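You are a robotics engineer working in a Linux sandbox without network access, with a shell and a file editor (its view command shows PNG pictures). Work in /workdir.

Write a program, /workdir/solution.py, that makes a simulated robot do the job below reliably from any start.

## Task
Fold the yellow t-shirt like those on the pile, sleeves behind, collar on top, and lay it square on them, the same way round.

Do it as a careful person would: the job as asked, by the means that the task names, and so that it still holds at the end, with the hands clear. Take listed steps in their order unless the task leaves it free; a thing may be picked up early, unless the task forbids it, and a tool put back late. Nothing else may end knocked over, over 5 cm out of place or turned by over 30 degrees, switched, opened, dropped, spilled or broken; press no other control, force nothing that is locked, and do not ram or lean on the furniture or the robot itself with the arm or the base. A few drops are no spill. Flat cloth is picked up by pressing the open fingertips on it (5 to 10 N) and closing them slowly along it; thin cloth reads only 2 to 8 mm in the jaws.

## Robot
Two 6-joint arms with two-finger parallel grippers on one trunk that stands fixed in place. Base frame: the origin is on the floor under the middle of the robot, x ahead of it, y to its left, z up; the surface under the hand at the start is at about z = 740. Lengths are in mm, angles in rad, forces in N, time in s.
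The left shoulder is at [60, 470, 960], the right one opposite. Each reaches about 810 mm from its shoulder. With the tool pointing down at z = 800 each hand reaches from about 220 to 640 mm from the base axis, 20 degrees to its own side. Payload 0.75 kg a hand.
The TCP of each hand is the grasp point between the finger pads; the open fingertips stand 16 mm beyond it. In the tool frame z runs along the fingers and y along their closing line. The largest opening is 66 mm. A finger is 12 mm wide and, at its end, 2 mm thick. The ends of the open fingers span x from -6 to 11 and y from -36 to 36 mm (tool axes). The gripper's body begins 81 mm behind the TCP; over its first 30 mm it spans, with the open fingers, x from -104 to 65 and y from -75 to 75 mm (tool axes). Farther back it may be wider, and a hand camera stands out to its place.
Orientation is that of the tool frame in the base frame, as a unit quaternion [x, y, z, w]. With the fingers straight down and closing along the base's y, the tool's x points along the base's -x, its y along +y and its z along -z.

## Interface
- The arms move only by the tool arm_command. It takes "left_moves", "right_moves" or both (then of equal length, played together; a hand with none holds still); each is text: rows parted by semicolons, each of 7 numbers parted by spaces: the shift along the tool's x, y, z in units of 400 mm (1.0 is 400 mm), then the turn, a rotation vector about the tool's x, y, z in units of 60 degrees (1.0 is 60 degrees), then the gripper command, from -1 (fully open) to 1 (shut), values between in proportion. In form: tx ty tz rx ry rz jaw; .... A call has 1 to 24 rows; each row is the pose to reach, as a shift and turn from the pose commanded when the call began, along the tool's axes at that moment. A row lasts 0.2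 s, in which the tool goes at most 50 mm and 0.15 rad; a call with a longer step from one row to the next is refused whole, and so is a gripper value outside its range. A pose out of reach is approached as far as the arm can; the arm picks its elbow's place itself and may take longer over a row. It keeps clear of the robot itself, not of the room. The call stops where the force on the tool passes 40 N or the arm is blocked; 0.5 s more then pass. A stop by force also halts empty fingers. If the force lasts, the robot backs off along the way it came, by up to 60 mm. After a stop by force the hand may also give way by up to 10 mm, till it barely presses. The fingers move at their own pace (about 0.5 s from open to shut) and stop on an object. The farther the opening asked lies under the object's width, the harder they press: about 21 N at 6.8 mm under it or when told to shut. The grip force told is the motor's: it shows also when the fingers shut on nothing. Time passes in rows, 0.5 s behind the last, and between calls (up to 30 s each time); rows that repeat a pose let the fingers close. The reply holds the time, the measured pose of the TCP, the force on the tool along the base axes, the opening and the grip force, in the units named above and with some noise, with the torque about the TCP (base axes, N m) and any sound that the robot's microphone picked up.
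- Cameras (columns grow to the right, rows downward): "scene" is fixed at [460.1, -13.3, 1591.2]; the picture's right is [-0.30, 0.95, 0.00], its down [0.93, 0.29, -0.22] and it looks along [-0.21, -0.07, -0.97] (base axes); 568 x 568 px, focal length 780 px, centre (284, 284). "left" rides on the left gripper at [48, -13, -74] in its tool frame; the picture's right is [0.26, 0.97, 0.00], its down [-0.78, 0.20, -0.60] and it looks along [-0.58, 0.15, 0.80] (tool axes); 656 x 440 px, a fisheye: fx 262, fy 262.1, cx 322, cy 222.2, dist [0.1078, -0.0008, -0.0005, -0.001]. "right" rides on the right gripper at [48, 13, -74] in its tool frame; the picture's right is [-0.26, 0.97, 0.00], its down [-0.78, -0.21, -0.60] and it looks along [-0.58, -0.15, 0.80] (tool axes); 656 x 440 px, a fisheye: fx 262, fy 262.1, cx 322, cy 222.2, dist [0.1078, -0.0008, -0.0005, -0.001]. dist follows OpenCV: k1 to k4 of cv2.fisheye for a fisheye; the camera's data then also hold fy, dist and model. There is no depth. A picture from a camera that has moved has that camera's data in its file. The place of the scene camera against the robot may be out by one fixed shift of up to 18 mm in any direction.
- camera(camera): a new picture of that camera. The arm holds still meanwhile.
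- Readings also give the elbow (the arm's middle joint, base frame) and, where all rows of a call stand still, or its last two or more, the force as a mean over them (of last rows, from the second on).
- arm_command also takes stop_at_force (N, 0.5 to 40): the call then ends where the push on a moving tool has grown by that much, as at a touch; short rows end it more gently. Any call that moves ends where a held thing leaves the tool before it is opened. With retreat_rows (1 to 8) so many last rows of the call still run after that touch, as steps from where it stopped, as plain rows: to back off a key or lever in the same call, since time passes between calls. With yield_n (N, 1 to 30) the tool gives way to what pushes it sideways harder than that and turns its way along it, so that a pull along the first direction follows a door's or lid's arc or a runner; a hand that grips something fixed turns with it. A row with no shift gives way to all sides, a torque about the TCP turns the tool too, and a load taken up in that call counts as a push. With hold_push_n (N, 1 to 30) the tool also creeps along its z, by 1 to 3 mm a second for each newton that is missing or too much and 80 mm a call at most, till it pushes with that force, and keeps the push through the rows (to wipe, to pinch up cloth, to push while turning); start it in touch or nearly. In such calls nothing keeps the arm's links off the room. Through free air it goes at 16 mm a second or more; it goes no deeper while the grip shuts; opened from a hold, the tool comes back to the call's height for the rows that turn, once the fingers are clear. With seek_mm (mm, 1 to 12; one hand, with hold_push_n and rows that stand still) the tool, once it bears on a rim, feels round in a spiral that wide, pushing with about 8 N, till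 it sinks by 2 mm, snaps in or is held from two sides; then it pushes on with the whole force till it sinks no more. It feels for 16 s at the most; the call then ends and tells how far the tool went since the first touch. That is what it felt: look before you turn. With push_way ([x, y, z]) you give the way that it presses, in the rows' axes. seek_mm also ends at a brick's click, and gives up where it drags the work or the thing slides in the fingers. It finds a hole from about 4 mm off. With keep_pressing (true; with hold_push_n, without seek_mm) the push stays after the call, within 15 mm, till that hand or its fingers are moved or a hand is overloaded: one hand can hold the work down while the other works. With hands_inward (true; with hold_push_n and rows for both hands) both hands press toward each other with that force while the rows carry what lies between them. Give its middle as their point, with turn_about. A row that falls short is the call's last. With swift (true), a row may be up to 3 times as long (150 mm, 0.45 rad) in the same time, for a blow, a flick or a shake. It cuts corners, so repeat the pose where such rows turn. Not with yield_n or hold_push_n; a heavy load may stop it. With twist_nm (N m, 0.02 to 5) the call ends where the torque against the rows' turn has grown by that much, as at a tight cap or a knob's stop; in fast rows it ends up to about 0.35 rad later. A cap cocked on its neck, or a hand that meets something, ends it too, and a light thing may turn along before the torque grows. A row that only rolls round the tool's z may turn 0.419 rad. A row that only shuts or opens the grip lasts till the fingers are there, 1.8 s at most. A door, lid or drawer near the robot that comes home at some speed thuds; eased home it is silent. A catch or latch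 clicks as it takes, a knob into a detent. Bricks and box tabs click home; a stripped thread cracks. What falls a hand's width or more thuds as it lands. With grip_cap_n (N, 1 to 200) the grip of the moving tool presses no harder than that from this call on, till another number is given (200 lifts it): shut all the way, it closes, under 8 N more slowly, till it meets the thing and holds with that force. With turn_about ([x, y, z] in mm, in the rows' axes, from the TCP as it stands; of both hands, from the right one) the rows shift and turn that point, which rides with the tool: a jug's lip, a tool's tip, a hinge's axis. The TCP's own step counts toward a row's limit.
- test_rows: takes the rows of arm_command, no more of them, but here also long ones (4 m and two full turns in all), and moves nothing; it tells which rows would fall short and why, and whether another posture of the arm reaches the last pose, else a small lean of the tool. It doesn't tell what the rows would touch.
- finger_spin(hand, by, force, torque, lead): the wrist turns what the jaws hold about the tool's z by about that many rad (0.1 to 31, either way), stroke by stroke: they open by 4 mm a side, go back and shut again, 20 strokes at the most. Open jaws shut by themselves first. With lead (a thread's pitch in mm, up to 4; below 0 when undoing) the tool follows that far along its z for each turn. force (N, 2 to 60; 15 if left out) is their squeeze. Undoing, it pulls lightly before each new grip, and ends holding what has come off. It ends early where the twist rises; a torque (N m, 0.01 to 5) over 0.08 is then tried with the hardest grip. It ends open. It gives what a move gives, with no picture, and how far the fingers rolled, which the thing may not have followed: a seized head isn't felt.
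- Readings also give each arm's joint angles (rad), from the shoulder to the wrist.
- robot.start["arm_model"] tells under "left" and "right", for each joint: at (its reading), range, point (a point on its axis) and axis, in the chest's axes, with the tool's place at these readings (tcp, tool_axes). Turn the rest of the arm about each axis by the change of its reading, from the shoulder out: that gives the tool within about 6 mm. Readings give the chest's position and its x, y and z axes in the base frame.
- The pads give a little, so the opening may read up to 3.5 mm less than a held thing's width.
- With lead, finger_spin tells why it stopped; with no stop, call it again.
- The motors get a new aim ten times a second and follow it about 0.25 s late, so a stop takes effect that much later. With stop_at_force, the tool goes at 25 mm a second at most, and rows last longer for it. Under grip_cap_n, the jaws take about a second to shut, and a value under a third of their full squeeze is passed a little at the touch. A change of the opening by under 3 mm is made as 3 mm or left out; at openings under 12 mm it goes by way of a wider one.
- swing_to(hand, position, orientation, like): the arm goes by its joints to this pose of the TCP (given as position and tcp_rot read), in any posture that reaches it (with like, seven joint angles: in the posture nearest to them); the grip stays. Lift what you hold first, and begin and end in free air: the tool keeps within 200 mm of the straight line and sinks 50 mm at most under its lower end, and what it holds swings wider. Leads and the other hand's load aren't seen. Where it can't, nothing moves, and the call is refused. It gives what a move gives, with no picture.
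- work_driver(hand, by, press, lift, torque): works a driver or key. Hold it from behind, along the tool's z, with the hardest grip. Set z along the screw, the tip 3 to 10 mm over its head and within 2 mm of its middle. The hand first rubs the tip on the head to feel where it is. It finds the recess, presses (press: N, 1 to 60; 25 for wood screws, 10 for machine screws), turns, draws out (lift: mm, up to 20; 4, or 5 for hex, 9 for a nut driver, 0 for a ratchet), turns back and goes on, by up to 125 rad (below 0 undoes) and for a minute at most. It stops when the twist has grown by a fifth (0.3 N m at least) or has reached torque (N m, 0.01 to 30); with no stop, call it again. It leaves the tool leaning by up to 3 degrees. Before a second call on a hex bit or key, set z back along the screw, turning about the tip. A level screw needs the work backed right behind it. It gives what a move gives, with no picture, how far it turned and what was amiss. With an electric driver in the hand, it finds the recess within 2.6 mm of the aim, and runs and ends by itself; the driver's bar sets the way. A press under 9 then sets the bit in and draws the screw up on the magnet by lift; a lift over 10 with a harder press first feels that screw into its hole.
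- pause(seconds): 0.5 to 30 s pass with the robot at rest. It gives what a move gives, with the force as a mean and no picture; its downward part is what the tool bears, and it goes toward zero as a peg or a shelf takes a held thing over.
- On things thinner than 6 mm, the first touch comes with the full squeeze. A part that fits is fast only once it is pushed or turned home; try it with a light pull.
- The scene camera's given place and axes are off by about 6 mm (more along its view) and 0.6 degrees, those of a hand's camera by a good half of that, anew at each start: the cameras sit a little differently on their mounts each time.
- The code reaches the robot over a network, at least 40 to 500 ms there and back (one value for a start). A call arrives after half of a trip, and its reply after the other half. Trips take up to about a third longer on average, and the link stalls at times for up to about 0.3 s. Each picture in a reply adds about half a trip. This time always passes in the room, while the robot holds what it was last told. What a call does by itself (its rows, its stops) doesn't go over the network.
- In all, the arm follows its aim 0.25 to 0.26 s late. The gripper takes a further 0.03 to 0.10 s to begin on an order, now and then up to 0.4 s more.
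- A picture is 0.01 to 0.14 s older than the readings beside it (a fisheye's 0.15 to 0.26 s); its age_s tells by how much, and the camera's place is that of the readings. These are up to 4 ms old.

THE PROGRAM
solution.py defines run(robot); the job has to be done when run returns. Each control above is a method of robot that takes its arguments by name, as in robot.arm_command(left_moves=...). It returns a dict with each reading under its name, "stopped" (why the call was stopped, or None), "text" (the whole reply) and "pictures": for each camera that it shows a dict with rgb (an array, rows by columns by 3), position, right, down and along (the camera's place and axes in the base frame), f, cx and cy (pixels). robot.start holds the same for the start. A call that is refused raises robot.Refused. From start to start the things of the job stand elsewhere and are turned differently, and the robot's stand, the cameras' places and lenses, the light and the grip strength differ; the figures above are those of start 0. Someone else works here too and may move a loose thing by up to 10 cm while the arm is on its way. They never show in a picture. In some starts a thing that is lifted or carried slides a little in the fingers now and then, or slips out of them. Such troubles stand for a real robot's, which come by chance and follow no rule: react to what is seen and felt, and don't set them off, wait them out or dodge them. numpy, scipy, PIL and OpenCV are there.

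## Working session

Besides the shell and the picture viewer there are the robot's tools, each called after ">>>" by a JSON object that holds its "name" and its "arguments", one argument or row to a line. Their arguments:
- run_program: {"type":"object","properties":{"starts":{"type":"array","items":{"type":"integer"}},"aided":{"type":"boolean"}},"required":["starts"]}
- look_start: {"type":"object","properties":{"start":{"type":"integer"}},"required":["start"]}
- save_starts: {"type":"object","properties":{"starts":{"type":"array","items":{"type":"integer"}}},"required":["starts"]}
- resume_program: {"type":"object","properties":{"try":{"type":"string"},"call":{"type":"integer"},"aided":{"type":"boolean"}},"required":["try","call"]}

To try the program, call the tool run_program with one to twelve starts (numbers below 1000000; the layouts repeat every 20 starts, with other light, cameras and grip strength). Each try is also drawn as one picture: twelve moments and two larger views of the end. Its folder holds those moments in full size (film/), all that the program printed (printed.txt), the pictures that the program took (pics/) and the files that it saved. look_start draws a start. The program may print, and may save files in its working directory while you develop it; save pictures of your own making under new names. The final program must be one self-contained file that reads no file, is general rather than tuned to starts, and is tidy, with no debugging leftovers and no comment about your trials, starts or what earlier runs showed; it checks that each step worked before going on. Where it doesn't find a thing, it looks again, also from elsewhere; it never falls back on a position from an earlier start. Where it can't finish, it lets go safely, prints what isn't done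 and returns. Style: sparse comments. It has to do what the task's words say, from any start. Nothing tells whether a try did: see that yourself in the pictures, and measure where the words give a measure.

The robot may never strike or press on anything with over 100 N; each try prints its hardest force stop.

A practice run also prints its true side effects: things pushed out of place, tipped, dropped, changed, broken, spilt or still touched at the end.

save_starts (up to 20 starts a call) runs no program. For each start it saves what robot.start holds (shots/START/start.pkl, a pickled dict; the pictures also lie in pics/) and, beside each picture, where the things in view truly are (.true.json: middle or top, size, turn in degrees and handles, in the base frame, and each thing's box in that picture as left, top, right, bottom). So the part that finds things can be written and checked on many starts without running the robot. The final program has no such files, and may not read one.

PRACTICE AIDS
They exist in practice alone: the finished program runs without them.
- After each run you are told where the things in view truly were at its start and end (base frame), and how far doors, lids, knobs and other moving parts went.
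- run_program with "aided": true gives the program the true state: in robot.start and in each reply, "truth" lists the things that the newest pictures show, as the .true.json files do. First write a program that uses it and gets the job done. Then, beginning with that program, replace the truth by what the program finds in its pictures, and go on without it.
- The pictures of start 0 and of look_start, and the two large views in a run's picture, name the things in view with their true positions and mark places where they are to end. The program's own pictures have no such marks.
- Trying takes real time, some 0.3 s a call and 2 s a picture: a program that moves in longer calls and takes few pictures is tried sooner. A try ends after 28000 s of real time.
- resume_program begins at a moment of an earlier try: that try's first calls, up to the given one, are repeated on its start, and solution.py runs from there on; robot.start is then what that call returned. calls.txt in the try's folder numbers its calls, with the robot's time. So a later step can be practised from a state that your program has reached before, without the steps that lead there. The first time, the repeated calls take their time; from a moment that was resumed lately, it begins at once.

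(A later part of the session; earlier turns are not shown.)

View /workdir/v/m.png

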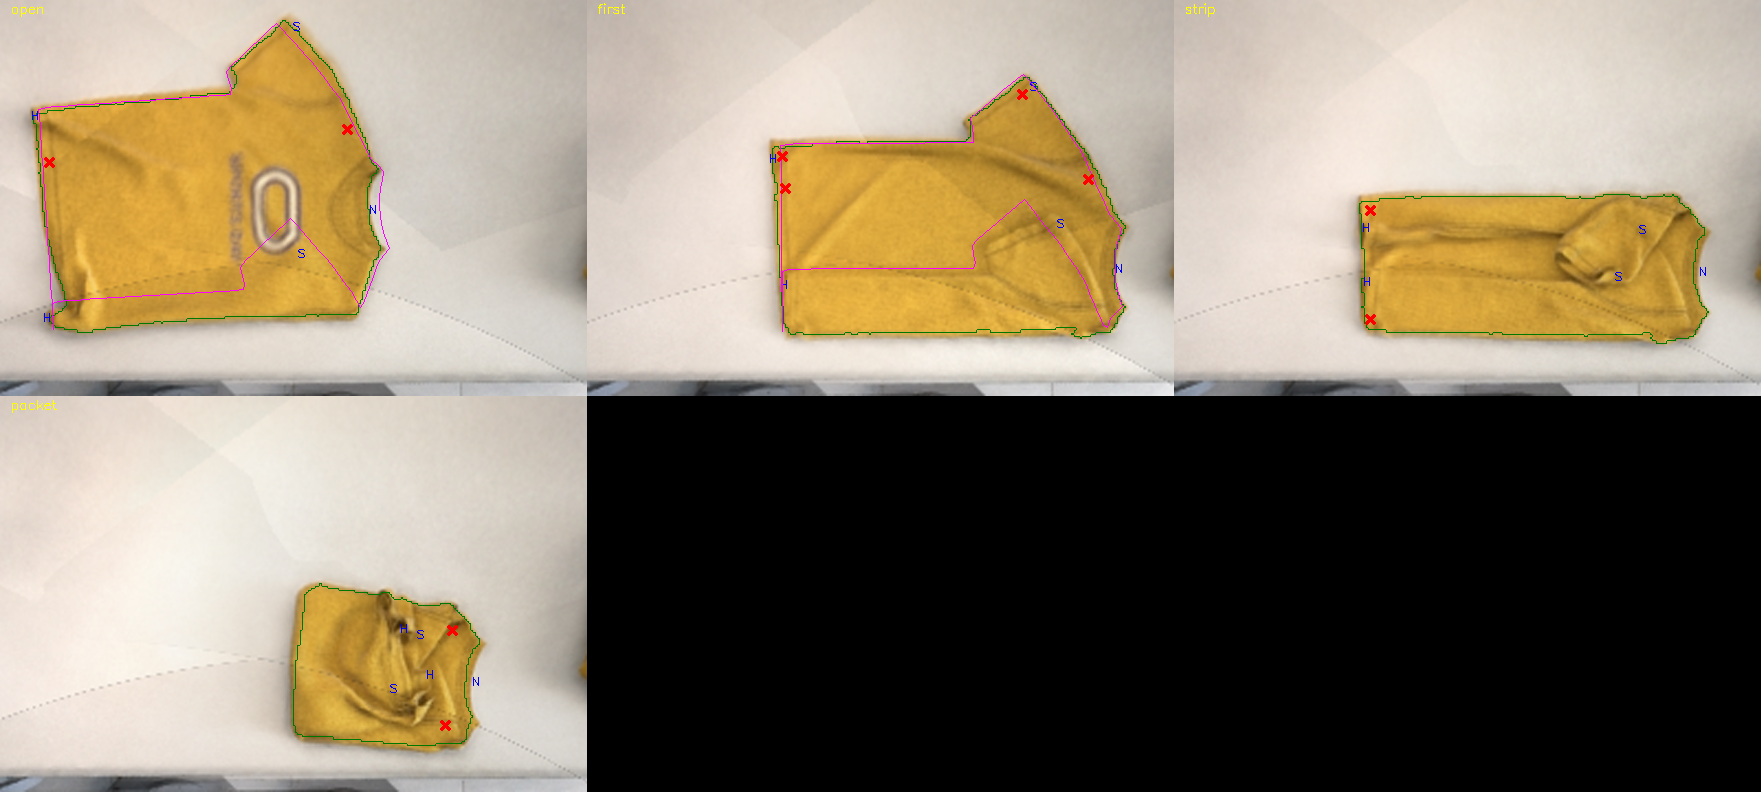

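```bash
cd /workdir && wc -l src/*.py exp/*.py && cat src/a_base.py src/b_cam.py src/c_arms.py
```

```text
  100 src/a_base.py
  144 src/b_cam.py
  128 src/c_arms.py
   65 src/d_map.py
  116 src/e_shape.py
  154 src/f_hands.py
  311 src/g_job.py
    2 exp/_err.py
  152 exp/c3.py
   50 exp/c4.py
  106 exp/c5.py
   53 exp/c6.py
   20 exp/e2.py
   26 exp/e3.py
   28 exp/e4.py
   10 exp/e5.py
  171 exp/e6.py
   21 exp/p1.py
   12 exp/r.py
   69 exp/r1.py
   35 exp/r2.py
    9 exp/r27.py
   11 exp/r28.py
   19 exp/r3.py
    8 exp/r4.py
 1820 total
"""Open a crumpled t-shirt, fold it and lay it on the pile."""
import cv2
import numpy as np
from scipy import ndimage, optimize
from scipy.spatial.transform import Rotation as Rot

HANDS = ('left', 'right')
SIDE = {'left': 1.0, 'right': -1.0}
OTHER = {'left': 'right', 'right': 'left'}
OPEN, SHUT = -1.0, 1.0
TABLE = 740.0
TIP = 16.0
UP = np.array([0.0, 0.0, 1.0])


def vec(*a):
    return np.array(a, float)


def norm(v):
    return np.linalg.norm(v, axis=-1)


def unit(v):
    return np.asarray(v, float) / (norm(v) + 1e-12)


def polar(degrees):
    return vec(np.cos(np.radians(degrees)), np.sin(np.radians(degrees)))


def frame(degrees):
    return np.array([polar(degrees), polar(degrees + 90)])


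def bearing(v):
    return np.degrees(np.arctan2(v[1], v[0]))


def wrap(degrees, period=360.0):
    return (degrees + period / 2) % period - period / 2


def at(xy, z):
    return vec(xy[0], xy[1], z)


# ---------------------------------------------------------------- the arms' geometry

def aim(yaw=0.0, tilt=0.0, spin=0.0):
    """Fingers down, leaned by tilt toward the bearing yaw, then spun about themselves (degrees)."""
    return Rot.from_euler('ZYZ', [yaw, 180.0 - tilt, -spin], degrees=True)


def shoulder(h):
    return vec(60.0, 470.0 * SIDE[h], 960.0)


def heading(h, p):
    return bearing(np.asarray(p)[:2] - shoulder(h)[:2])


def arm_angles(w):
    """Angles of upper arm and forearm from the vertical, for a wrist at w from the shoulder."""
    d = norm(w)
    upper = np.arctan2(norm(w[..., :2]), w[..., 2]) - np.arccos(np.clip((d * d + 3575.0) / (611.8 * d), -1, 1))
    return upper, upper + np.arccos(np.clip((d * d - 183575.0) / 183540.0, -1, 1))


def reaches(h, p, z, dare=0.0):
    """Whether the arm gets its TCP to p with the fingers along z (one direction or many), its wrist bent down."""
    w = p - 200.0 * z - shoulder(h)
    upper, fore = arm_angles(w)
    out = (w[..., :2] * z[..., :2]).sum(-1) / norm(w[..., :2])
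    along, below = out * np.sin(fore) + z[..., 2] * np.cos(fore), out * np.cos(fore) - z[..., 2] * np.sin(fore)
    return (norm(w) > 130.0) & (norm(w) < 590.0 + 5 * dare) & (upper < 1.38 + 0.03 * dare) & (along > -0.5) & (below > 0.24 - 0.06 * dare)


def leaned(h, p, r, dare=0.0):
    """The reachable pose nearest (p, r): the fingers lean as little as will do, then the hand draws in."""
    out = at(polar(heading(h, p)), 0.0)
    turns = Rot.from_rotvec(np.radians(sorted(np.arange(-50.0, 130.0, 0.5), key=abs))[:, None] * np.cross(out, UP))
    fingers = turns.apply(r.as_matrix()[:, 2])
    for back in np.arange(0.0, 400.0, 2.0):
        ok = reaches(h, p - back * out, fingers, dare)
        if ok.any():
            return p - back * out, turns[int(np.argmax(ok))] * r
    return p, r


def jacobian(h, p, r):
    """Shift of the TCP and turn of the tool (6 x 6) for a radian of each joint."""
    z, s = r.as_matrix()[:, 2], shoulder(h)
    wrist = p - 200.0 * z
    upper, fore = arm_angles(wrist - s)
    out = at(polar(heading(h, wrist)), 0.0)
    elbow = s + 305.9 * (np.sin(upper) * out + np.cos(upper) * UP)
    side, forearm = np.cross(UP, out), np.sin(fore) * out + np.cos(fore) * UP
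    axes = np.array([UP, side, side, forearm, unit(np.cross(forearm, z)), z])
    return np.hstack([np.cross(axes, p - np.array([s, s, elbow, wrist, wrist, wrist])), axes]).T


# ---------------------------------------------------------------- cameras

class View:
    """A hand camera's picture with its pose; pixels to rays and back."""

    def __init__(self, pic, hand, tool):
        self.rgb, self.hand = np.ascontiguousarray(pic['rgb']), hand
        self.read_at = np.array(pic['position'], float)
        self.read_axes = Rot.from_matrix(np.array([pic['right'], pic['down'], pic['along']], float).T).as_matrix()
        self.at, self.axes = self.read_at, self.read_axes
        self.f, self.c, self.dist = vec(pic['f'], pic['fy']), vec(pic['cx'], pic['cy']), pic['dist']
        self.tcp, self.jacobian = tool[0], jacobian(hand, *tool)
        self.cloth = yellow(self.rgb)
        self.clear = clear_of_fingers(self)
        red = cv2.GaussianBlur(self.rgb[..., 0], (0, 0), 1.0)
        dark = ndimage.binary_opening((red < 0.3 * np.percentile(red[self.clear], 85)) & ~self.cloth, iterations=2)
        self.shown = np.uint8(self.clear & ~ndimage.binary_dilation(dark, iterations=3))

    def correct(self, error):
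        """error: six joint offsets, then the camera's turn and shift on its mount."""
        shift, turn = np.split(self.jacobian @ error[:6], 2)
        self.at = self.read_at + shift + np.cross(turn, self.read_at - self.tcp) + self.read_axes @ error[9:]
        self.axes = cv2.Rodrigues(turn + self.read_axes @ error[6:9])[0] @ self.read_axes
        return self

    def _bend(self, t):
        return t * np.polyval([*self.dist[::-1], 1.0], t * t)

    def pixel(self, pts):
        v = (np.asarray(pts, float) - self.at) @ self.axes
        r = norm(v[..., :2])[..., None] + 1e-9
        return v[..., :2] / r * self._bend(np.minimum(np.arctan2(r, v[..., 2:]), 1.6)) * self.f + self.c

    def own_ray(self, px):
        u = (np.asarray(px, float) - self.c) / self.f
        r, grid = norm(u)[..., None] + 1e-9, np.linspace(0, 1.6, 400)
        t = np.interp(r, self._bend(grid), grid)
        return np.concatenate([u / r * np.sin(t), np.cos(t)], -1)

    def on_level(self, px, z):
        d = self.own_ray(px) @ self.axes.T
        return (self.at + d * (z - self.at[2]) / np.minimum(d[..., 2:], -1e-3))[..., :2]


def yellow(rgb):
    """Cloth pixels: far less blue than red and green."""
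    c = cv2.GaussianBlur(rgb, (0, 0), 0.7).astype(np.float32)
    return (c[..., 2] < 0.62 * c[..., 1] - 3) & (c[..., 0] > 0.97 * c[..., 1]) & (c[..., 0] > 30)


def clear_of_fingers(view):
    """The part of the picture that the shut fingers and the lens's rim leave free."""
    rows, cols = np.indices(view.rgb.shape[:2])
    across = (cols - view.c[0]) * SIDE[view.hand]
    highest = np.where(across < 0, 150 - 0.2 * across, 150 + 0.5 * across)
    lowest = np.where(across < 0, 185 - 0.4 * across, 175 + 0.75 * across)
    red = cv2.GaussianBlur(view.rgb[..., 0], (0, 0), 1.0)
    dark = (red < 0.33 * np.percentile(red[:150, 150:-150], 85)) & (rows > highest) & ~view.cloth
    hidden = np.maximum.accumulate(ndimage.binary_opening(dark, iterations=2) | (rows > lowest), 0)
    return ~ndimage.binary_dilation(hidden, iterations=5) & (np.hypot(cols - view.c[0], rows - view.c[1]) < 312)


def sample(img, px):
    return ndimage.map_coordinates(img, np.moveaxis(px[..., ::-1], -1, 0), order=1, mode='nearest')


def table_edges(view):
    """Pixels on the near, far, left and right edge of the table top, by side (0 to 3)."""
    free = view.clear & ~ndimage.binary_dilation(view.cloth, iterations=6)
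    lg = np.log(cv2.GaussianBlur(view.rgb.astype(np.float32), (0, 0), 1.1) + 10.0)
    spot = view.on_level(np.dstack(np.indices(free.shape)[::-1])[::4, ::4], TABLE)
    middle = free[::4, ::4] & (np.abs(spot[..., 0] - 500) < 250) & (np.abs(spot[..., 1]) < 400)
    if middle.sum() < 30:
        return {}
    grey = lg @ np.float32([0.75, 0.25, 0.0])
    gx, gy = cv2.Sobel(grey, -1, 1, 0) / 8, cv2.Sobel(grey, -1, 0, 1) / 8
    r, c = np.nonzero((cv2.Canny(np.int16(gx * 4000), np.int16(gy * 4000), 60, 100, L2gradient=True) > 0) & free)
    px, d = np.stack([c, r], 1).astype(float), np.stack([gx[r, c], gy[r, c]], 1)
    d /= norm(d)[:, None]
    a, b, e = (sample(np.exp(grey), px + (k + 0.7) * d) - sample(np.exp(grey), px + (k - 0.7) * d) for k in (-1, 0, 1))
    px += d * np.clip((a - e) / np.minimum(2 * (a - 2 * b + e), -1e-6), -1.5, 1.5)[:, None]
    tone = np.stack([sample(lg[..., k], px + 4 * d) for k in range(3)], 1) - np.median(lg[::4, ::4][middle], 0)
    keep = (tone.mean(1) > -0.7) & (np.abs(tone[:, 0] - tone[:, 1]) < 0.06) & (np.abs(tone[:, 0] - tone[:, 2]) < 0.13)
    px, d = px[keep], d[keep]
    p = view.on_level(px, TABLE)
    run = view.on_level(px + d[:, ::-1] * (1, -1), TABLE) - p
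    run /= norm(run)[:, None] + 1e-9
    inward = view.on_level(px + d, TABLE) - p
    inward -= run * (inward * run).sum(1, keepdims=True)
    found = {}
    for side, (lo, hi) in enumerate([(110, 330), (700, 1100), (280, 850), (-950, -400)]):
        axis, sign = side // 2, (1, -1, -1, 1)[side]
        ok = ((inward[:, axis] * sign > 0) & (np.abs(run[:, axis]) < 0.35) & (p[:, axis] > lo) & (p[:, axis] < hi)
              & (np.abs(p[:, 1 - axis] - (520, 0)[1 - axis]) < (450, 900)[1 - axis]))
        if ok.sum() < 35:
            continue
        rays = view.own_ray(px[ok]) @ view.axes.T
        i, j = np.random.default_rng(0).integers(len(rays), size=(2, 300))
        n = np.cross(rays[i], rays[j])
        n /= norm(n)[:, None] + 1e-9
        hits = (np.abs(n @ rays.T) < 0.004) & ((np.abs(n[:, 1 - axis]) < 0.15) & (i != j))[:, None]
        best = hits[np.argmax(hits.sum(1))]
        if best.sum() >= 35:
            found[side] = px[ok][best]
    return found


def calibrate(views):
    """Fit both arms' errors so that the table's edges are the same straight lines in all views.

    Returns the errors by hand and the places of the near, far, left and right edge.
    """
    lines = []
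    for v in views:
        for side, px in table_edges(v).items():
            px = px[np.argsort(px[:, np.argmax(px.std(0))])]
            rays = v.own_ray(px)
            n = np.linalg.svd(rays, full_matrices=False)[2][2]
            rays = rays[[len(px) // 8, -len(px) // 8]]
            lines.append((v, side, rays - np.outer(rays @ n, n), np.median(v.on_level(px, TABLE)[:, side // 2]), px))
    edges = [np.median([l[3] for l in lines if l[1] == side] or [usual]) for side, usual in enumerate((250, 800, 400, -500))]
    spread = np.tile(np.r_[np.radians([0.7, 0.7, 0.7, 2.0, 2.0, 2.5]), np.full(3, np.radians(0.25)), np.full(3, 2.5)], 2)

    def misses(x):
        error = dict(zip(HANDS, np.split(x[4:] * spread, 2)))
        for v in views:
            v.correct(error[v.hand])
        axes = [at(polar(x[0]), 0.0), at(polar(x[0] + 90), 0.0)]
        return np.array([rays @ v.axes.T @ unit(np.cross(axes[side // 2] * (edges[side] + 10 * x[side]) + TABLE * UP - v.at, axes[1 - side // 2]))
                         for v, side, rays, *_ in lines if side > 0]).ravel()

    def cost(x, scale):
        m = misses(x) / scale
        return np.r_[np.sign(m) * np.sqrt(np.log1p(m * m)) * 1.5, x[4:], x[0] / 3, x[1:4] / 20]

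    x = np.zeros(28)
    for scale in (0.03, 0.008, 0.003, 0.0018):
        x = optimize.least_squares(cost, x, args=(scale,), max_nfev=15).x
    miss = np.abs(misses(x))
    near = [np.median(v.on_level(px, TABLE)[:, 0]) for v, side, _, _, px in lines if side == 0]
    edges = vec(np.median(near or [edges[0]]), *(edges[1:] + 10 * x[1:4]))
    return dict(zip(HANDS, np.split(x[4:] * spread, 2))), edges, miss


# ---------------------------------------------------------------- moving

class Trouble(Exception):
    """A step did not work out."""


class Arms:
    """Moves both hands along true poses, allowing for the calibrated joint offsets."""

    def __init__(self, robot):
        self.robot, self.now = robot, robot.start
        self.error = {h: np.zeros(12) for h in HANDS}
        self.sent = {h: self.read(h) for h in HANDS}
        self.wish = dict(self.sent)
        self.jaw = {h: OPEN if self.width(h) > 30 else SHUT for h in HANDS}

    def read(self, h):
        return vec(*self.now[h + '_position']), Rot.from_quat(self.now[h + '_tcp_rot'])

    def true(self, h):
        p, r = self.read(h)
        shift, turn = np.split(jacobian(h, p, r) @ self.error[h][:6], 2)
        return p + shift, Rot.from_rotvec(turn) * r

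    def tip(self, h):
        p, r = self.true(h)
        return p + r.apply(TIP * UP)

    def width(self, h):
        return self.now[h + '_grip_width']

    def holds(self, h):
        return self.jaw[h] == SHUT and self.width(h) > 0.7

    def lag(self, h):
        return self.sent[h][0] - self.read(h)[0]

    def order(self, h, tip, r):
        """The pose to command so that the fingertips come to tip, or as near as they can."""
        lean = r
        for _ in range(2):
            p, lean = leaned(h, tip - lean.apply(TIP * UP), r)
        shift, turn = np.split(jacobian(h, p, lean) @ self.error[h][:6], 2)
        return leaned(h, p - shift, Rot.from_rotvec(-turn) * lean, 1.0)

    def plan(self, ways, step):
        """Rows for ways of equal length; a way's points are (fingertips' place, orientation, jaw), None for unchanged."""
        wish = {h: (self.wish[h][0], self.wish[h][1], self.jaw[h]) for h in ways}
        last = {h: (*self.sent[h], self.jaw[h]) for h in ways}
        rows = []
        for points in zip(*ways.values()):
            to = {h: tuple(old if new is None else new for new, old in zip((*point, None, None, None), wish[h]))
                  for h, point in zip(ways, points)}
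            for mid in between(wish, to, step, 0.13):
                mid = {h: (*self.order(h, p, r), jaw) for h, (p, r, jaw) in mid.items()}
                rows += between(last, mid, 49.0, 0.148)
                last = mid
            wish = to
        return rows, wish

    def play(self, rows, **options):
        """Send rows; False if a call was stopped or fell short."""
        for first in range(0, len(rows), 24):
            part, moves = rows[first:first + 24], {}
            for h in part[0]:
                p0, r0 = self.sent[h]
                numbers = [(*r0.inv().apply(p - p0) / 400, *(r0.inv() * r).as_rotvec() * 3 / np.pi, jaw) for p, r, jaw in (row[h] for row in part)]
                moves[h + '_moves'] = ';'.join(' '.join(f'{n:.5f}' for n in row) for row in numbers)
            self.now = self.robot.arm_command(**moves, **options)
            note_reply(self)  #dev
            if self.now['stopped'] or any('out of reach' in key and value for key, value in self.now.items()):
                for h in part[0]:
                    self.sent[h], self.wish[h] = self.read(h), (self.tip(h), self.true(h)[1])
                return False
            for h, (p, r, self.jaw[h]) in part[-1].items():
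                self.sent[h] = (p, r)
            note_sent(self)  #dev
        return True

    def go(self, ways, step=45.0, rest=0, **options):
        ways = {h: way if isinstance(way, list) else [way] for h, way in ways.items()}
        rows, wish = self.plan(ways, step)
        if not self.play(rows + rows[-1:] * rest, **options):
            return False
        self.wish.update({h: wish[h][:2] for h in ways})
        return True

    def must(self, ways, step=45.0, rest=0):
        """Like go; where an arm fell short it heads for the way's end once more."""
        if self.go(ways, step, rest):
            return
        ends = {h: [None] * 3 for h in ways}
        for h, way in ways.items():
            for point in way if isinstance(way, list) else [way]:
                ends[h] = [old if new is None else new for new, old in zip((*point, None, None, None), ends[h])]
        if self.now['stopped'] or not self.go({h: tuple(end) for h, end in ends.items()}, step, rest):
            raise Trouble(self.now['stopped'] or 'an arm did not get to its place')

    def view(self, h):
        pic = self.robot.camera(camera=h)['pictures'][h]
        return View(pic, h, self.read(h)).correct(self.error[h])


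def between(a, b, step, turn):
    """Even steps from the hands' poses a to their poses b."""
    turns = {h: (a[h][1].inv() * b[h][1]).as_rotvec() for h in a}
    n = max(1, int(np.ceil(max(max(norm(b[h][0] - a[h][0]) / step, norm(turns[h]) / turn) for h in a))))
    return [{h: (a[h][0] + (b[h][0] - a[h][0]) * s, a[h][1] * Rot.from_rotvec(turns[h] * s), b[h][2]) for h in a}
            for s in np.arange(1, n + 1) / n]


def jaw_for(opening):
    return 1.0 - opening / 33.0


def grip_pose(h, tip, facing=None, most=42.0):
    """An orientation for pinching at tip with both fingertips level, facing (square to the closing line) as near as can be."""
    ahead = heading(h, tip)
    off = 0.0 if facing is None else wrap(facing - ahead, 180.0)
    for share in (1.0, 0.8, 0.6, 0.4, 0.2, 0.0):
        for tilt in np.arange(0.0, most + 1, 3.0):
            r = aim(ahead + off * share, tilt)
            z = r.apply(UP)
            if all(reaches(h, tip - TIP * z + dz * UP, z) for dz in (-12.0, 40.0)):
                return r
    return None
```

```bash
cd /workdir && cat src/f_hands.py
```

```text
# ---------------------------------------------------------------- handling cloth

SIGHTS = [((380, 330, 1215), 90, 20), ((300, 380, 1235), 70, 15), ((430, 300, 1135), 90, 15), ((450, 430, 1035), 90, 0), ((450, 430, 1035), 0, 0),
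          ((350, 250, 920), 0, 0), ((550, 200, 920), 30, 20), ((450, 200, 985), 30, 10), ((300, 200, 1135), 30, 10), ((260, 300, 1235), 0, 10)]
CHEST = 255.0


def pinchable(h, xy):
    return xy[0] > CHEST and grip_pose(h, at(xy, TABLE)) is not None


def within_reach(h, tip):
    p = tip - TIP * at(polar(heading(h, tip)), 0.0)
    return tip[0] >= CHEST - 25 and norm(leaned(h, p, aim(heading(h, tip)))[0] - p) < 1.0


class Hands(Arms):
    def __init__(self, robot):
        super().__init__(robot)
        self.facing = {}

    def calibrate(self):
        views = []
        for (x, y, z), yaw, tilt in SIGHTS:
            self.must({h: (vec(x, y * SIDE[h], z), aim(-yaw * SIDE[h], tilt), SHUT) for h in HANDS}, rest=1)
            views += [self.view(h) for h in HANDS]
        self.error, self.edges, miss = calibrate(views)
        log('edges', self.edges.round(), np.degrees(np.percentile(miss, [50, 90])).round(2), len(miss))  #dev

    def survey(self, right=-130.0, left=300.0):
        """Pictures of the table from the free hands, which stand at these y."""
        y, views = {'left': left, 'right': right}, []
        hands = [h for h in HANDS if h not in self.facing]
        for x, z, tilt in (({'left': 270, 'right': 250}, {'left': 1190, 'right': 1150}, -3), (dict.fromkeys(HANDS, 270), dict.fromkeys(HANDS, 1235), 22)):
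            self.must({h: (vec(x[h], y[h], z[h]), aim(0, tilt), SHUT) for h in hands}, step=49, rest=1)
            views += [self.view(h) for h in hands]
        return views

    def together(self, way, **options):
        self.must({h: [point[h] for point in way] for h in way[0]}, **options)

    def pinch(self, spots, opening=34.0, level=TABLE, exact=False):
        """spots: for each hand a place and the bearing that the pinched ridge should have (or None)."""
        ways, jaw, give = {}, jaw_for(opening), {}
        mark(*[xy for xy, _ in spots.values()])  #dev
        for h, (xy, facing) in spots.items():
            r = grip_pose(h, at(xy, level), facing)
            if r is None:
                raise Trouble('a place on the cloth is out of reach')
            if exact and r.apply((0, 1, 0))[:2] @ polar(facing + 90) < 0:
                r = r * Rot.from_rotvec(np.pi * UP)
            # The soft joints give more, and let the tips creep outward, the farther the arm reaches.
            give[h] = (norm(xy - shoulder(h)[:2]) / 500) ** 1.4
            tip = at(xy - 8 * polar(heading(h, xy)), level)
            ways[h] = [(tip + 130 * UP, r, jaw), (tip + 20 * UP,), (tip - 13 * give[h] * UP,)]
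        for h in HANDS:
            if h not in spots and h not in self.facing:
                ways[h] = [(vec(280, 440 * SIDE[h], 1190), aim(0, 10)), (), ()]
        self.must(ways, rest=1)
        say(self, 'down')  #dev
        self.facing.update({h: bearing(self.wish[h][1].apply((0, 1, 0))) - 90 for h in spots})
        deeper = {h: np.clip((16 - self.now[h + '_contact_force'][2]) * give[h], 0.0, 12.0) for h in spots}
        self.must({h: [(self.wish[h][0] + (dz - deeper[h]) * UP, None, jaw + (SHUT - jaw) * share)
                       for dz, share in ((0, 0), (-1.5, 0), (-3, 0.35), (-1.5, 0.7), (0, 1), (1.5, 1), (3, 1))] for h in spots})
        say(self, 'pinched')  #dev
        self.check_hold()

    def check_hold(self):
        if not all(self.holds(h) for h in self.facing):
            raise Trouble('the fingers hold nothing')

    def release(self, hands, opening=24.0, onward=vec(0, 0)):
        """Open the fingers while they draw onward off the cloth, then lift them."""
        self.must({h: [(self.wish[h][0] + at(share * onward, dz), None, jaw_for(opening)) for share, dz in ((0.15, 0), (0.6, 2), (1, 40), (1, 130))] for h in hands})
        for h in hands:
            self.facing.pop(h, None)

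    def let_go(self):
        """Put down whatever is held, in the middle of the table."""
        holding = [h for h in self.facing if self.holds(h)]
        for h in set(self.facing) - set(holding):
            self.go({h: [(None, None, jaw_for(24)), (vec(300, 440 * SIDE[h], self.wish[h][0][2] + 100),)]})
        if holding:
            shift = vec(440, 140, TABLE + 70) - np.mean([self.tip(h) for h in holding], 0)
            self.go({h: [(self.tip(h) + at(shift, 40),), (self.tip(h) + shift,)] for h in holding})
            self.go({h: [(None, None, jaw_for(45)), (), (self.wish[h][0] + 130 * UP,)] for h in holding})
        self.facing = {}

    def span(self):
        return norm(self.tip('left') - self.tip('right'))

    def trail(self):
        """Let the cloth hang from the left hand and draw it out to the left."""
        r = aim(-45, 10)
        self.facing['left'] = -45.0
        self.must({'left': [((self.wish['left'][0] + vec(420, -60, 1250)) / 2 + 60 * UP, r), (vec(420, -60, 1330),)]}, rest=2)
        self.must({'left': (vec(420, 440, 940),)})
        self.check_hold()

    def lay(self, end, angle, toward, depth, span=None, hem=None):
        """Hang the cloth between both hands and draw it flat toward the robot (-1) or away from it (1).

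        The right hand ends at end, the left one at the bearing angle from it. Without span, the hands part till the cloth is taut.
        """
        turn = wrap(angle - bearing(self.tip('left') - self.tip('right')))
        r = {h: aim(np.clip(wrap(self.facing[h] + turn + 45 * SIDE[h]), -100, 100) - 45 * SIDE[h]) for h in HANDS}

        def place(h, back, up, span):
            return at(end - back * toward * polar(angle - 90) + (h == 'left') * span * polar(angle), TABLE + up)

        def pair(back, up, span):
            return {h: (place(h, min(back, room[h], min(room.values()) + 60), up, span), r[h]) for h in HANDS}

        slack, top, full = min(self.span(), span or 520.0), depth + 35, depth + 50
        room = {h: next((back for back in np.arange(full, 200, -5.0) if within_reach(h, place(h, back, top, span or 560.0))), 200.0) for h in HANDS}
        hang = pair(full, top, slack)
        self.together([{h: (self.wish[h][0] + 70 * UP,) for h in HANDS},
                       {h: (at((self.wish[h][0] + hang[h][0]) / 2, TABLE + 0.85 * depth), r[h]) for h in HANDS}, hang])
        if span is None:
            span, pull = slack, 0.0
            while span < 560 and pull < 13:
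                span += 30
                self.must(pair(full, top, span))
                pull = (self.lag('left') - self.lag('right'))[:2] @ polar(angle)
                log('   span', round(span), 'lag', round(pull), self.width('left'), self.width('right'))  #dev
            span -= 1.5 * max(pull, 0.0)
        low = min(top, room['right'] + 5)
        way = [pair(full, top, span)] * 3 + [pair(full, low, span), pair(full - 110, low - 110, span), pair(40, 24, span), pair(12, 12, span), pair(0, 8, span - 18)]
        if hem:
            way[4][hem], way[5][hem] = pair(full - 50, low - 110, span - 6)[hem], pair(95, 24, span - 4)[hem]
        self.together(way)
        say(self, f'laid {span:.0f} room {list(room.values())}')  #dev
        self.check_hold()
        self.release(HANDS)

    def tuck(self, end, angle):
        """Swing the cloth on the robot's side of the hands in under the rest, then draw the new fold to end and angle."""
        start = {h: self.tip(h)[:2] for h in HANDS}
        along, span = bearing(start['left'] - start['right']), self.span()

        def rolled(back, up):
            return {h: (at(start[h] + back * polar(along - 90) + 10 * SIDE[h] * polar(along), TABLE + up),) for h in HANDS}

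        def drawn(back, up, spread):
            ends = {'right': end - spread * polar(angle), 'left': end + (span + spread) * polar(angle)}
            return {h: (at(ends[h] + back * polar(angle - 90), TABLE + up), Rot.from_euler('z', angle - along, degrees=True) * self.wish[h][1]) for h in HANDS}

        self.together([rolled(*p) for p in ((5, 45), (35, 110), (95, 170), (150, 190), (155, 175), (30, 32), (-10, 16))]
                      + [drawn(12, 12, 10), drawn(0, 10, 2)], step=35)
        say(self, 'tucked')  #dev
        self.check_hold()
        self.release(HANDS)
```

```bash
cd /workdir && cat src/g_job.py
```

```text
# ---------------------------------------------------------------- the pile

PILE_HALF = vec(122.0, 107.0)
PILE_TOP = TABLE + 41


class Pile:
    """Its middle and the bearing of its collar."""

    def __init__(self, middle, angle):
        self.middle, self.angle = middle, angle

    def corners(self, margin=0.0):
        return box(self.middle, self.angle, *(PILE_HALF + margin))

    def solid(self):
        return np.array([at(corner, z) for corner in self.corners(14.0) for z in (TABLE, PILE_TOP + 4)])


def find_pile(views):
    mask, printed = from_above(views, PILE_TOP - 2)
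    for part in blobs(mask, 30000):
        middle, angle, length, width = rectangle(part)
        if 208 < length < 250 and 190 < width < 235 and part.sum() * CELL ** 2 > 0.88 * length * width and (part & printed).sum() > 300:
            # The print lies toward the end away from the collar.
            collar = bearing(middle - GRID[part & printed].mean(0))
            return Pile(middle, collar + wrap(angle - collar, 90.0))
    return None


def push_way(pile, goal):
    """The way of the open fingertips for one push on a side that takes the pile toward goal, and where the pile should end."""
    shift, turn = goal.middle - pile.middle, wrap(goal.angle - pile.angle)
    side = round(wrap(bearing(shift) - pile.angle - turn / 2) / 90)
    inward = pile.angle + 90 * side
    depth, half = PILE_HALF[::-1] if side % 2 else PILE_HALF
    turn = np.clip(turn, -0.25 * norm(shift), 0.25 * norm(shift))
    ahead, aside = shift @ frame(inward + turn / 2).T
    aside = np.clip(aside, -0.47 * ahead, 0.47 * ahead)
    shift = vec(ahead, aside) @ frame(inward + turn / 2)
    # The push goes through the pile's middle, or past it by as much as the turn needs.
    offset = np.clip(-depth * aside / ahead - 88.0 ** 2 * np.radians(turn) / ahead, 55 - half, half - 55)

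    def point(share, gap, up):
        angle = inward + share * turn
        return at(pile.middle + share * shift + vec(-depth - gap, offset) @ frame(angle), TABLE + up), angle

    points = [point(0, 45, 150), point(0, 38, 16), *(point(s, 6, 16) for s in np.linspace(0, 1, 5)), point(1, 32, 20), point(1, 50, 150)]
    back = abs(wrap(inward - heading('right', points[1][0]))) > 100
    for lean in (20, 14, 8, 2, -4, -10, -16, -22):
        way = [(p, aim(angle + 180, -lean) if back else aim(angle, lean), OPEN) for p, angle in points]
        if all(reaches('right', p - r.apply(TIP * UP), r.apply(UP)) and p[0] - 230 * r.apply(UP)[0] > 212 for p, r, _ in way[1:-1]):
            break
    return way, Pile(pile.middle + shift, pile.angle + turn)


# ---------------------------------------------------------------- the job

HEM_CORNER, SHOULDER_SEAM, PRINT = vec(171.0, 0.0), vec(150.0, 398.0), vec(0.0, 325.0)
FOLD_LINE = {'left': vec(116.0, 15.0), 'right': vec(108.0, 416.0)}
STRIP_WIDTH = {'left': 212.0, 'right': 216.0}


class Shirt:
    """What a survey shows of the shirt."""

    def __init__(self, mask, printed):
        self.mask, self.field = mask, Field(mask, CORNER, CELL)
        self.lie, self.misfit = fit_lie(mask)
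        self.face_up = (printed & mask & (norm(GRID - self.lie.place(PRINT)) < 80)).sum() * CELL ** 2 > 2500
        self.far = 1.0 if self.lie.place(vec(100, 230))[0] > self.lie.place(vec(-100, 230))[0] else -1.0
        self.collar = bearing(self.lie.place(vec(0, 330)) - self.lie.place(vec(0, 130)))
        mark(self.lie.place(OUTLINE))  #dev
        log('   lie', self.lie.numbers.round(), f'misfit {self.misfit:.3f} up {self.face_up} collar {self.collar:.0f}')  #dev

    def bare(self, own, margin=12.0):
        """Whether no other part of the shirt lies on or under this point of it."""
        main, flap, _ = self.lie.layers(self.lie.place(own))
        return (flap if self.lie.depth(own) > 0 else main) > margin

    def graspable(self, own):
        return self.bare(own) or abs(self.lie.depth(own)) < 50

    def hem_corner(self, side):
        spot = self.lie.place(HEM_CORNER * (side, 1))
        pts = GRID[self.mask & (norm(GRID - spot) < 55)]
        if len(pts) == 0:
            return None
        return inside(self.mask, pts[np.argmax(pts @ unit(spot - self.lie.place(vec(110 * side, 70))))], 17.0)

    def point(self, own):
        spot, _, misfit = locate(self.lie, self.field, own)
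        pts = GRID[self.field.d < -12]
        return (spot if self.field(spot) < -12 else pts[np.argmin(norm(pts - spot))]), misfit


def hold_line(left, right):
    """Spots for pinching a line between both hands; None if they can't take it."""
    if left is None or not (pinchable('left', left) and pinchable('right', right)) or not 15 < bearing(left - right) < 165:
        return None
    return {'left': (left, bearing(left - right)), 'right': (right, bearing(left - right))}


class Job(Hands):
    def __init__(self, robot):
        super().__init__(robot)
        self.pile = self.home = None
        self.loaded = False

    # ------------------------------------------------------------ looking

    def find_pile(self):
        for y in (-300, -130, -480, 0):
            self.pile = self.home = find_pile(self.survey(y))
            if self.pile:
                log('pile', self.pile.middle.round(), round(self.pile.angle))  #dev
                return
        raise Trouble('the pile is not to be seen')

    def look(self, tag='', z=TABLE + 4):
        """The shirt's outline on the level z, and its print."""
        for right, left in ((-130, 300), (-350, 450), (-30, 200)):
            views = self.survey(right, left)
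            pile = find_pile(views)
            if pile and norm(pile.middle - self.pile.middle) > 30:
                self.home = Pile(self.home.middle + pile.middle - self.pile.middle, self.home.angle + pile.angle - self.pile.angle)
                self.pile = pile
                log('PILE MOVED', pile.middle.round())  #dev
            mask, printed = from_above(views, z, self.pile.solid())
            parts = blobs(mask, 5000)
            if parts:
                record(self, tag, views, parts[0], z)  #dev
                say(self, f'look {len(RECORDS) - 1} {tag} area {parts[0].sum() * 9e-3:.0f}')  #dev
                return parts[0], printed
        raise Trouble('the shirt is not to be seen')

    def see_pile(self, expected):
        """Measure the pile from above it; with the shirt on it, the outline of both."""
        views = self.survey(min(expected.middle[1] - 30, -130))
        mask, _ = from_above(views, PILE_TOP + (14 if self.loaded else -2))
        near = blobs(mask & (np.abs((GRID - expected.middle) @ frame(expected.angle).T) < PILE_HALF + 90).all(-1), 25000)
        record(self, 'pile', views, near[0] if near else mask, PILE_TOP + 14 * self.loaded)  #dev
        pile = None if self.loaded else find_pile(views)
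        if pile is None and near:
            middle, angle, _, _ = rectangle(near[0])
            pile = Pile(middle, expected.angle + wrap(angle - expected.angle, 90.0)) if self.loaded else expected
        if pile is None:
            raise Trouble('the pile is not to be seen')
        self.pile = pile
        mark(pile.corners())  #dev
        say(self, f'pile {pile.middle.round()} {pile.angle:.0f} expected {expected.middle.round()} {expected.angle:.0f}')  #dev

    # ------------------------------------------------------------ the pile

    def slide_pile(self, goal, leeway):
        """Push the pile to goal, within leeway along x and y."""
        for _ in range(4):
            off = goal.middle - self.pile.middle
            if (np.abs(off) < leeway).all():
                return
            way, expected = push_way(self.pile, goal)
            self.must({'right': way[:2]}, step=49)
            self.must({'right': way[2:]}, step=28)
            self.see_pile(expected)
        if (np.abs(goal.middle - self.pile.middle) > 1.5 * vec(*leeway)).any():
            raise Trouble('the pile does not slide to its place')

    def make_room(self):
        over = self.pile.corners()[:, 1].max() + 185
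        if over > 0:
            y = max(self.pile.middle[1] - over - 25, self.edges[3] + 150)
            self.slide_pile(Pile(vec(min(self.pile.middle[0], 440), y), 0.0), (100, 20))

    # ------------------------------------------------------------ opening the shirt out

    def far_end(self):
        pts = GRID[mask := self.look('trail')[0]]
        pts = pts[norm(pts - pts[np.argmin(pts[:, 1])]) < 150]
        return inside(mask, pts[np.argmax(norm(pts - self.tip('left')[:2]))], 13.0)

    def shake_out(self, shirt):
        """Hang the shirt from a corner, take its lowest point too and lay it down stretched between them."""
        corners = [shirt.hem_corner(side) for side in (1, -1) if shirt.misfit < 0.15 and shirt.graspable(HEM_CORNER * (side, 1))]
        corners = [p for p in corners if p is not None and pinchable('left', p)]
        if not corners:
            pts = rim(shirt.mask)
            pts = pts[(norm(pts - shoulder('left')[:2]) < 680) & (pts[:, 0] > CHEST + 10)]
            if len(pts) == 0:
                raise Trouble('the shirt is out of reach')
            self.pinch({'left': (inside(shirt.mask, pts[np.argmax(norm(pts - GRID[shirt.mask].mean(0)))], 24.0), None)}, 50.0)
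            self.trail()
            corners = [self.far_end()]
            self.must({'left': (vec(420, 480, TABLE + 70),)})
            self.release(['left'], 45.0)
        self.pinch({'left': (corners[0], None)})
        self.trail()
        self.pinch({'right': (self.far_end(), None)})
        self.lay(vec(650, -140), 98, 1, 330)

    def side_to_hold(self, shirt):
        """A side of the shirt with its hem corner for the left hand and its shoulder for the right one."""
        for side in (-shirt.far, shirt.far) if shirt.face_up else (shirt.far, -shirt.far):
            if shirt.graspable(HEM_CORNER * (side, 1)) and shirt.graspable(SHOULDER_SEAM * (side, 1)):
                spots = hold_line(shirt.hem_corner(side), shirt.point(SHOULDER_SEAM * (side, 1))[0])
                if spots:
                    return spots
        return None

    def first_fold_line(self, shirt):
        """The far side's fold line, if the shirt lies open, face up and with its collar to the right."""
        own = {h: FOLD_LINE[h] * (shirt.far, 1) for h in HANDS}
        if not (shirt.face_up and shirt.misfit < 0.13 and abs(wrap(shirt.collar + 90)) < 35
                and all(shirt.lie.depth(p) > 30 and shirt.bare(p, 25.0) for p in own.values())):
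            return None
        (left, a), (right, b) = (shirt.point(own[h]) for h in HANDS)
        log('   local', round(a, 1), round(b, 1))  #dev
        return hold_line(left, right) if max(a, b) < 8 else None

    def open_out(self):
        for _ in range(9):
            shirt = Shirt(*self.look('open'))
            line = self.first_fold_line(shirt)
            if line:
                return line
            stop_if_late(self)  #dev
            side = self.side_to_hold(shirt) if shirt.misfit < 0.22 else None
            if side:
                self.pinch(side)
                self.lay(vec(282, -70), 90, -1, 415, 402)
            else:
                self.shake_out(shirt)
        raise Trouble('the shirt does not open out')

    # ------------------------------------------------------------ folding

    def fold_sides(self, line):
        self.pinch(line)
        self.lay(vec(635, -90), 98, 1, 370, self.span() + 28)
        shirt = Shirt(*self.look('s3'))
        if shirt.misfit > 0.12 or not shirt.face_up or not 70 < shirt.lie.offset < 135:
            raise Trouble('the first side did not fold')
        side = np.sign(shirt.lie.depth(vec(100, 230)) - shirt.lie.depth(vec(-100, 230)))
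        spots = {h: shirt.point(FOLD_LINE[h] * (side, 1))[0] for h in HANDS}
        along = bearing(spots['left'] - spots['right'])
        for h in HANDS:
            near, far = extent(shirt.mask, spots[h] - 10 * SIDE[h] * polar(along), along - 90)
            log('   ', h, 'edges', round(near), round(far))  #dev
            spots[h] = spots[h] + max(far - STRIP_WIDTH[h], near + 45) * polar(along - 90)
        line = hold_line(spots['left'], spots['right'])
        if line is None:
            raise Trouble('the second fold line is out of reach')
        self.pinch(line)
        self.tuck(vec(345, -58), 100)

    def measure_strip(self):
        mask, _ = self.look('strip', TABLE + 10)
        middle, angle, length, _ = rectangle(mask)
        collar = wrap(angle + 90, 180.0) - 90
        widths = [np.ptp(extent(mask, middle + s * polar(collar), collar + 90)) for s in (-200, -100, 0, 100, 170)]
        log('   strip', middle.round(), round(collar), round(length), np.round(widths))  #dev
        if not (430 < length < 500 and min(widths) > 175 and max(widths) < 248):
            raise Trouble('the sides did not fold straight')
        return mask, collar

    def halve(self, mask, collar):
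        """Lift the strip by its middle line and drape it on the pile, the hem's half under the collar's."""
        middle, across = rectangle(mask)[0], collar + 90
        fold = middle + (extent(mask, middle, collar, 25.0)[1] - 230) * polar(collar)
        near, far = extent(mask, fold, across)
        self.pinch({'right': (fold + (near + 36) * polar(across), across), 'left': (fold + (far - 36) * polar(across), across)}, 54.0)
        offset = {h: (self.tip(h)[:2] - fold) @ polar(across) - (near + far) / 2 + 8 * SIDE[h] for h in HANDS}
        turn = wrap(self.pile.angle - collar)
        r = {'right': aim(self.facing['right'] + turn, 35), 'left': aim(self.facing['left'] + turn, -20)}

        def over_pile(ahead, up):
            return {h: (at(self.pile.middle + vec(ahead, offset[h]) @ frame(self.pile.angle), PILE_TOP + up), r[h]) for h in HANDS}

        self.together([{h: (at(self.wish[h][0], PILE_TOP + 250),) for h in HANDS}, over_pile(125, 260)], rest=2)
        say(self, f'hang {np.round([over_pile(125, 260)[h][0] for h in HANDS]).tolist()}')  #dev
        self.check_hold()
        self.loaded = True
        self.together([over_pile(-77, 40), over_pile(-102, 20)], step=35, rest=1)
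        say(self, f'draped {np.round([over_pile(-102, 20)[h][0] for h in HANDS]).tolist()}')  #dev
        self.release(HANDS)

    def fold_onto_pile(self):
        self.make_room()
        self.fold_sides(self.open_out())
        strip, collar = self.measure_strip()
        self.slide_pile(Pile(vec(400, min(GRID[strip][:, 1].min() - 128, -195)), 8.0), (28, 14))
        self.halve(strip, collar)
        self.see_pile(self.pile)
        self.robot.camera(camera='scene')  #dev


def run(robot):
    job = Job(robot)
    job.calibrate()
    job.find_pile()
    for _ in range(6):
        try:
            job.fold_onto_pile()
            break
        except Trouble as trouble:
            log('TROUBLE', trouble)  #dev
            job.let_go()
            if job.loaded or late(job):  #dev
                break  #dev
    job.slide_pile(job.home, (20, 20))
```

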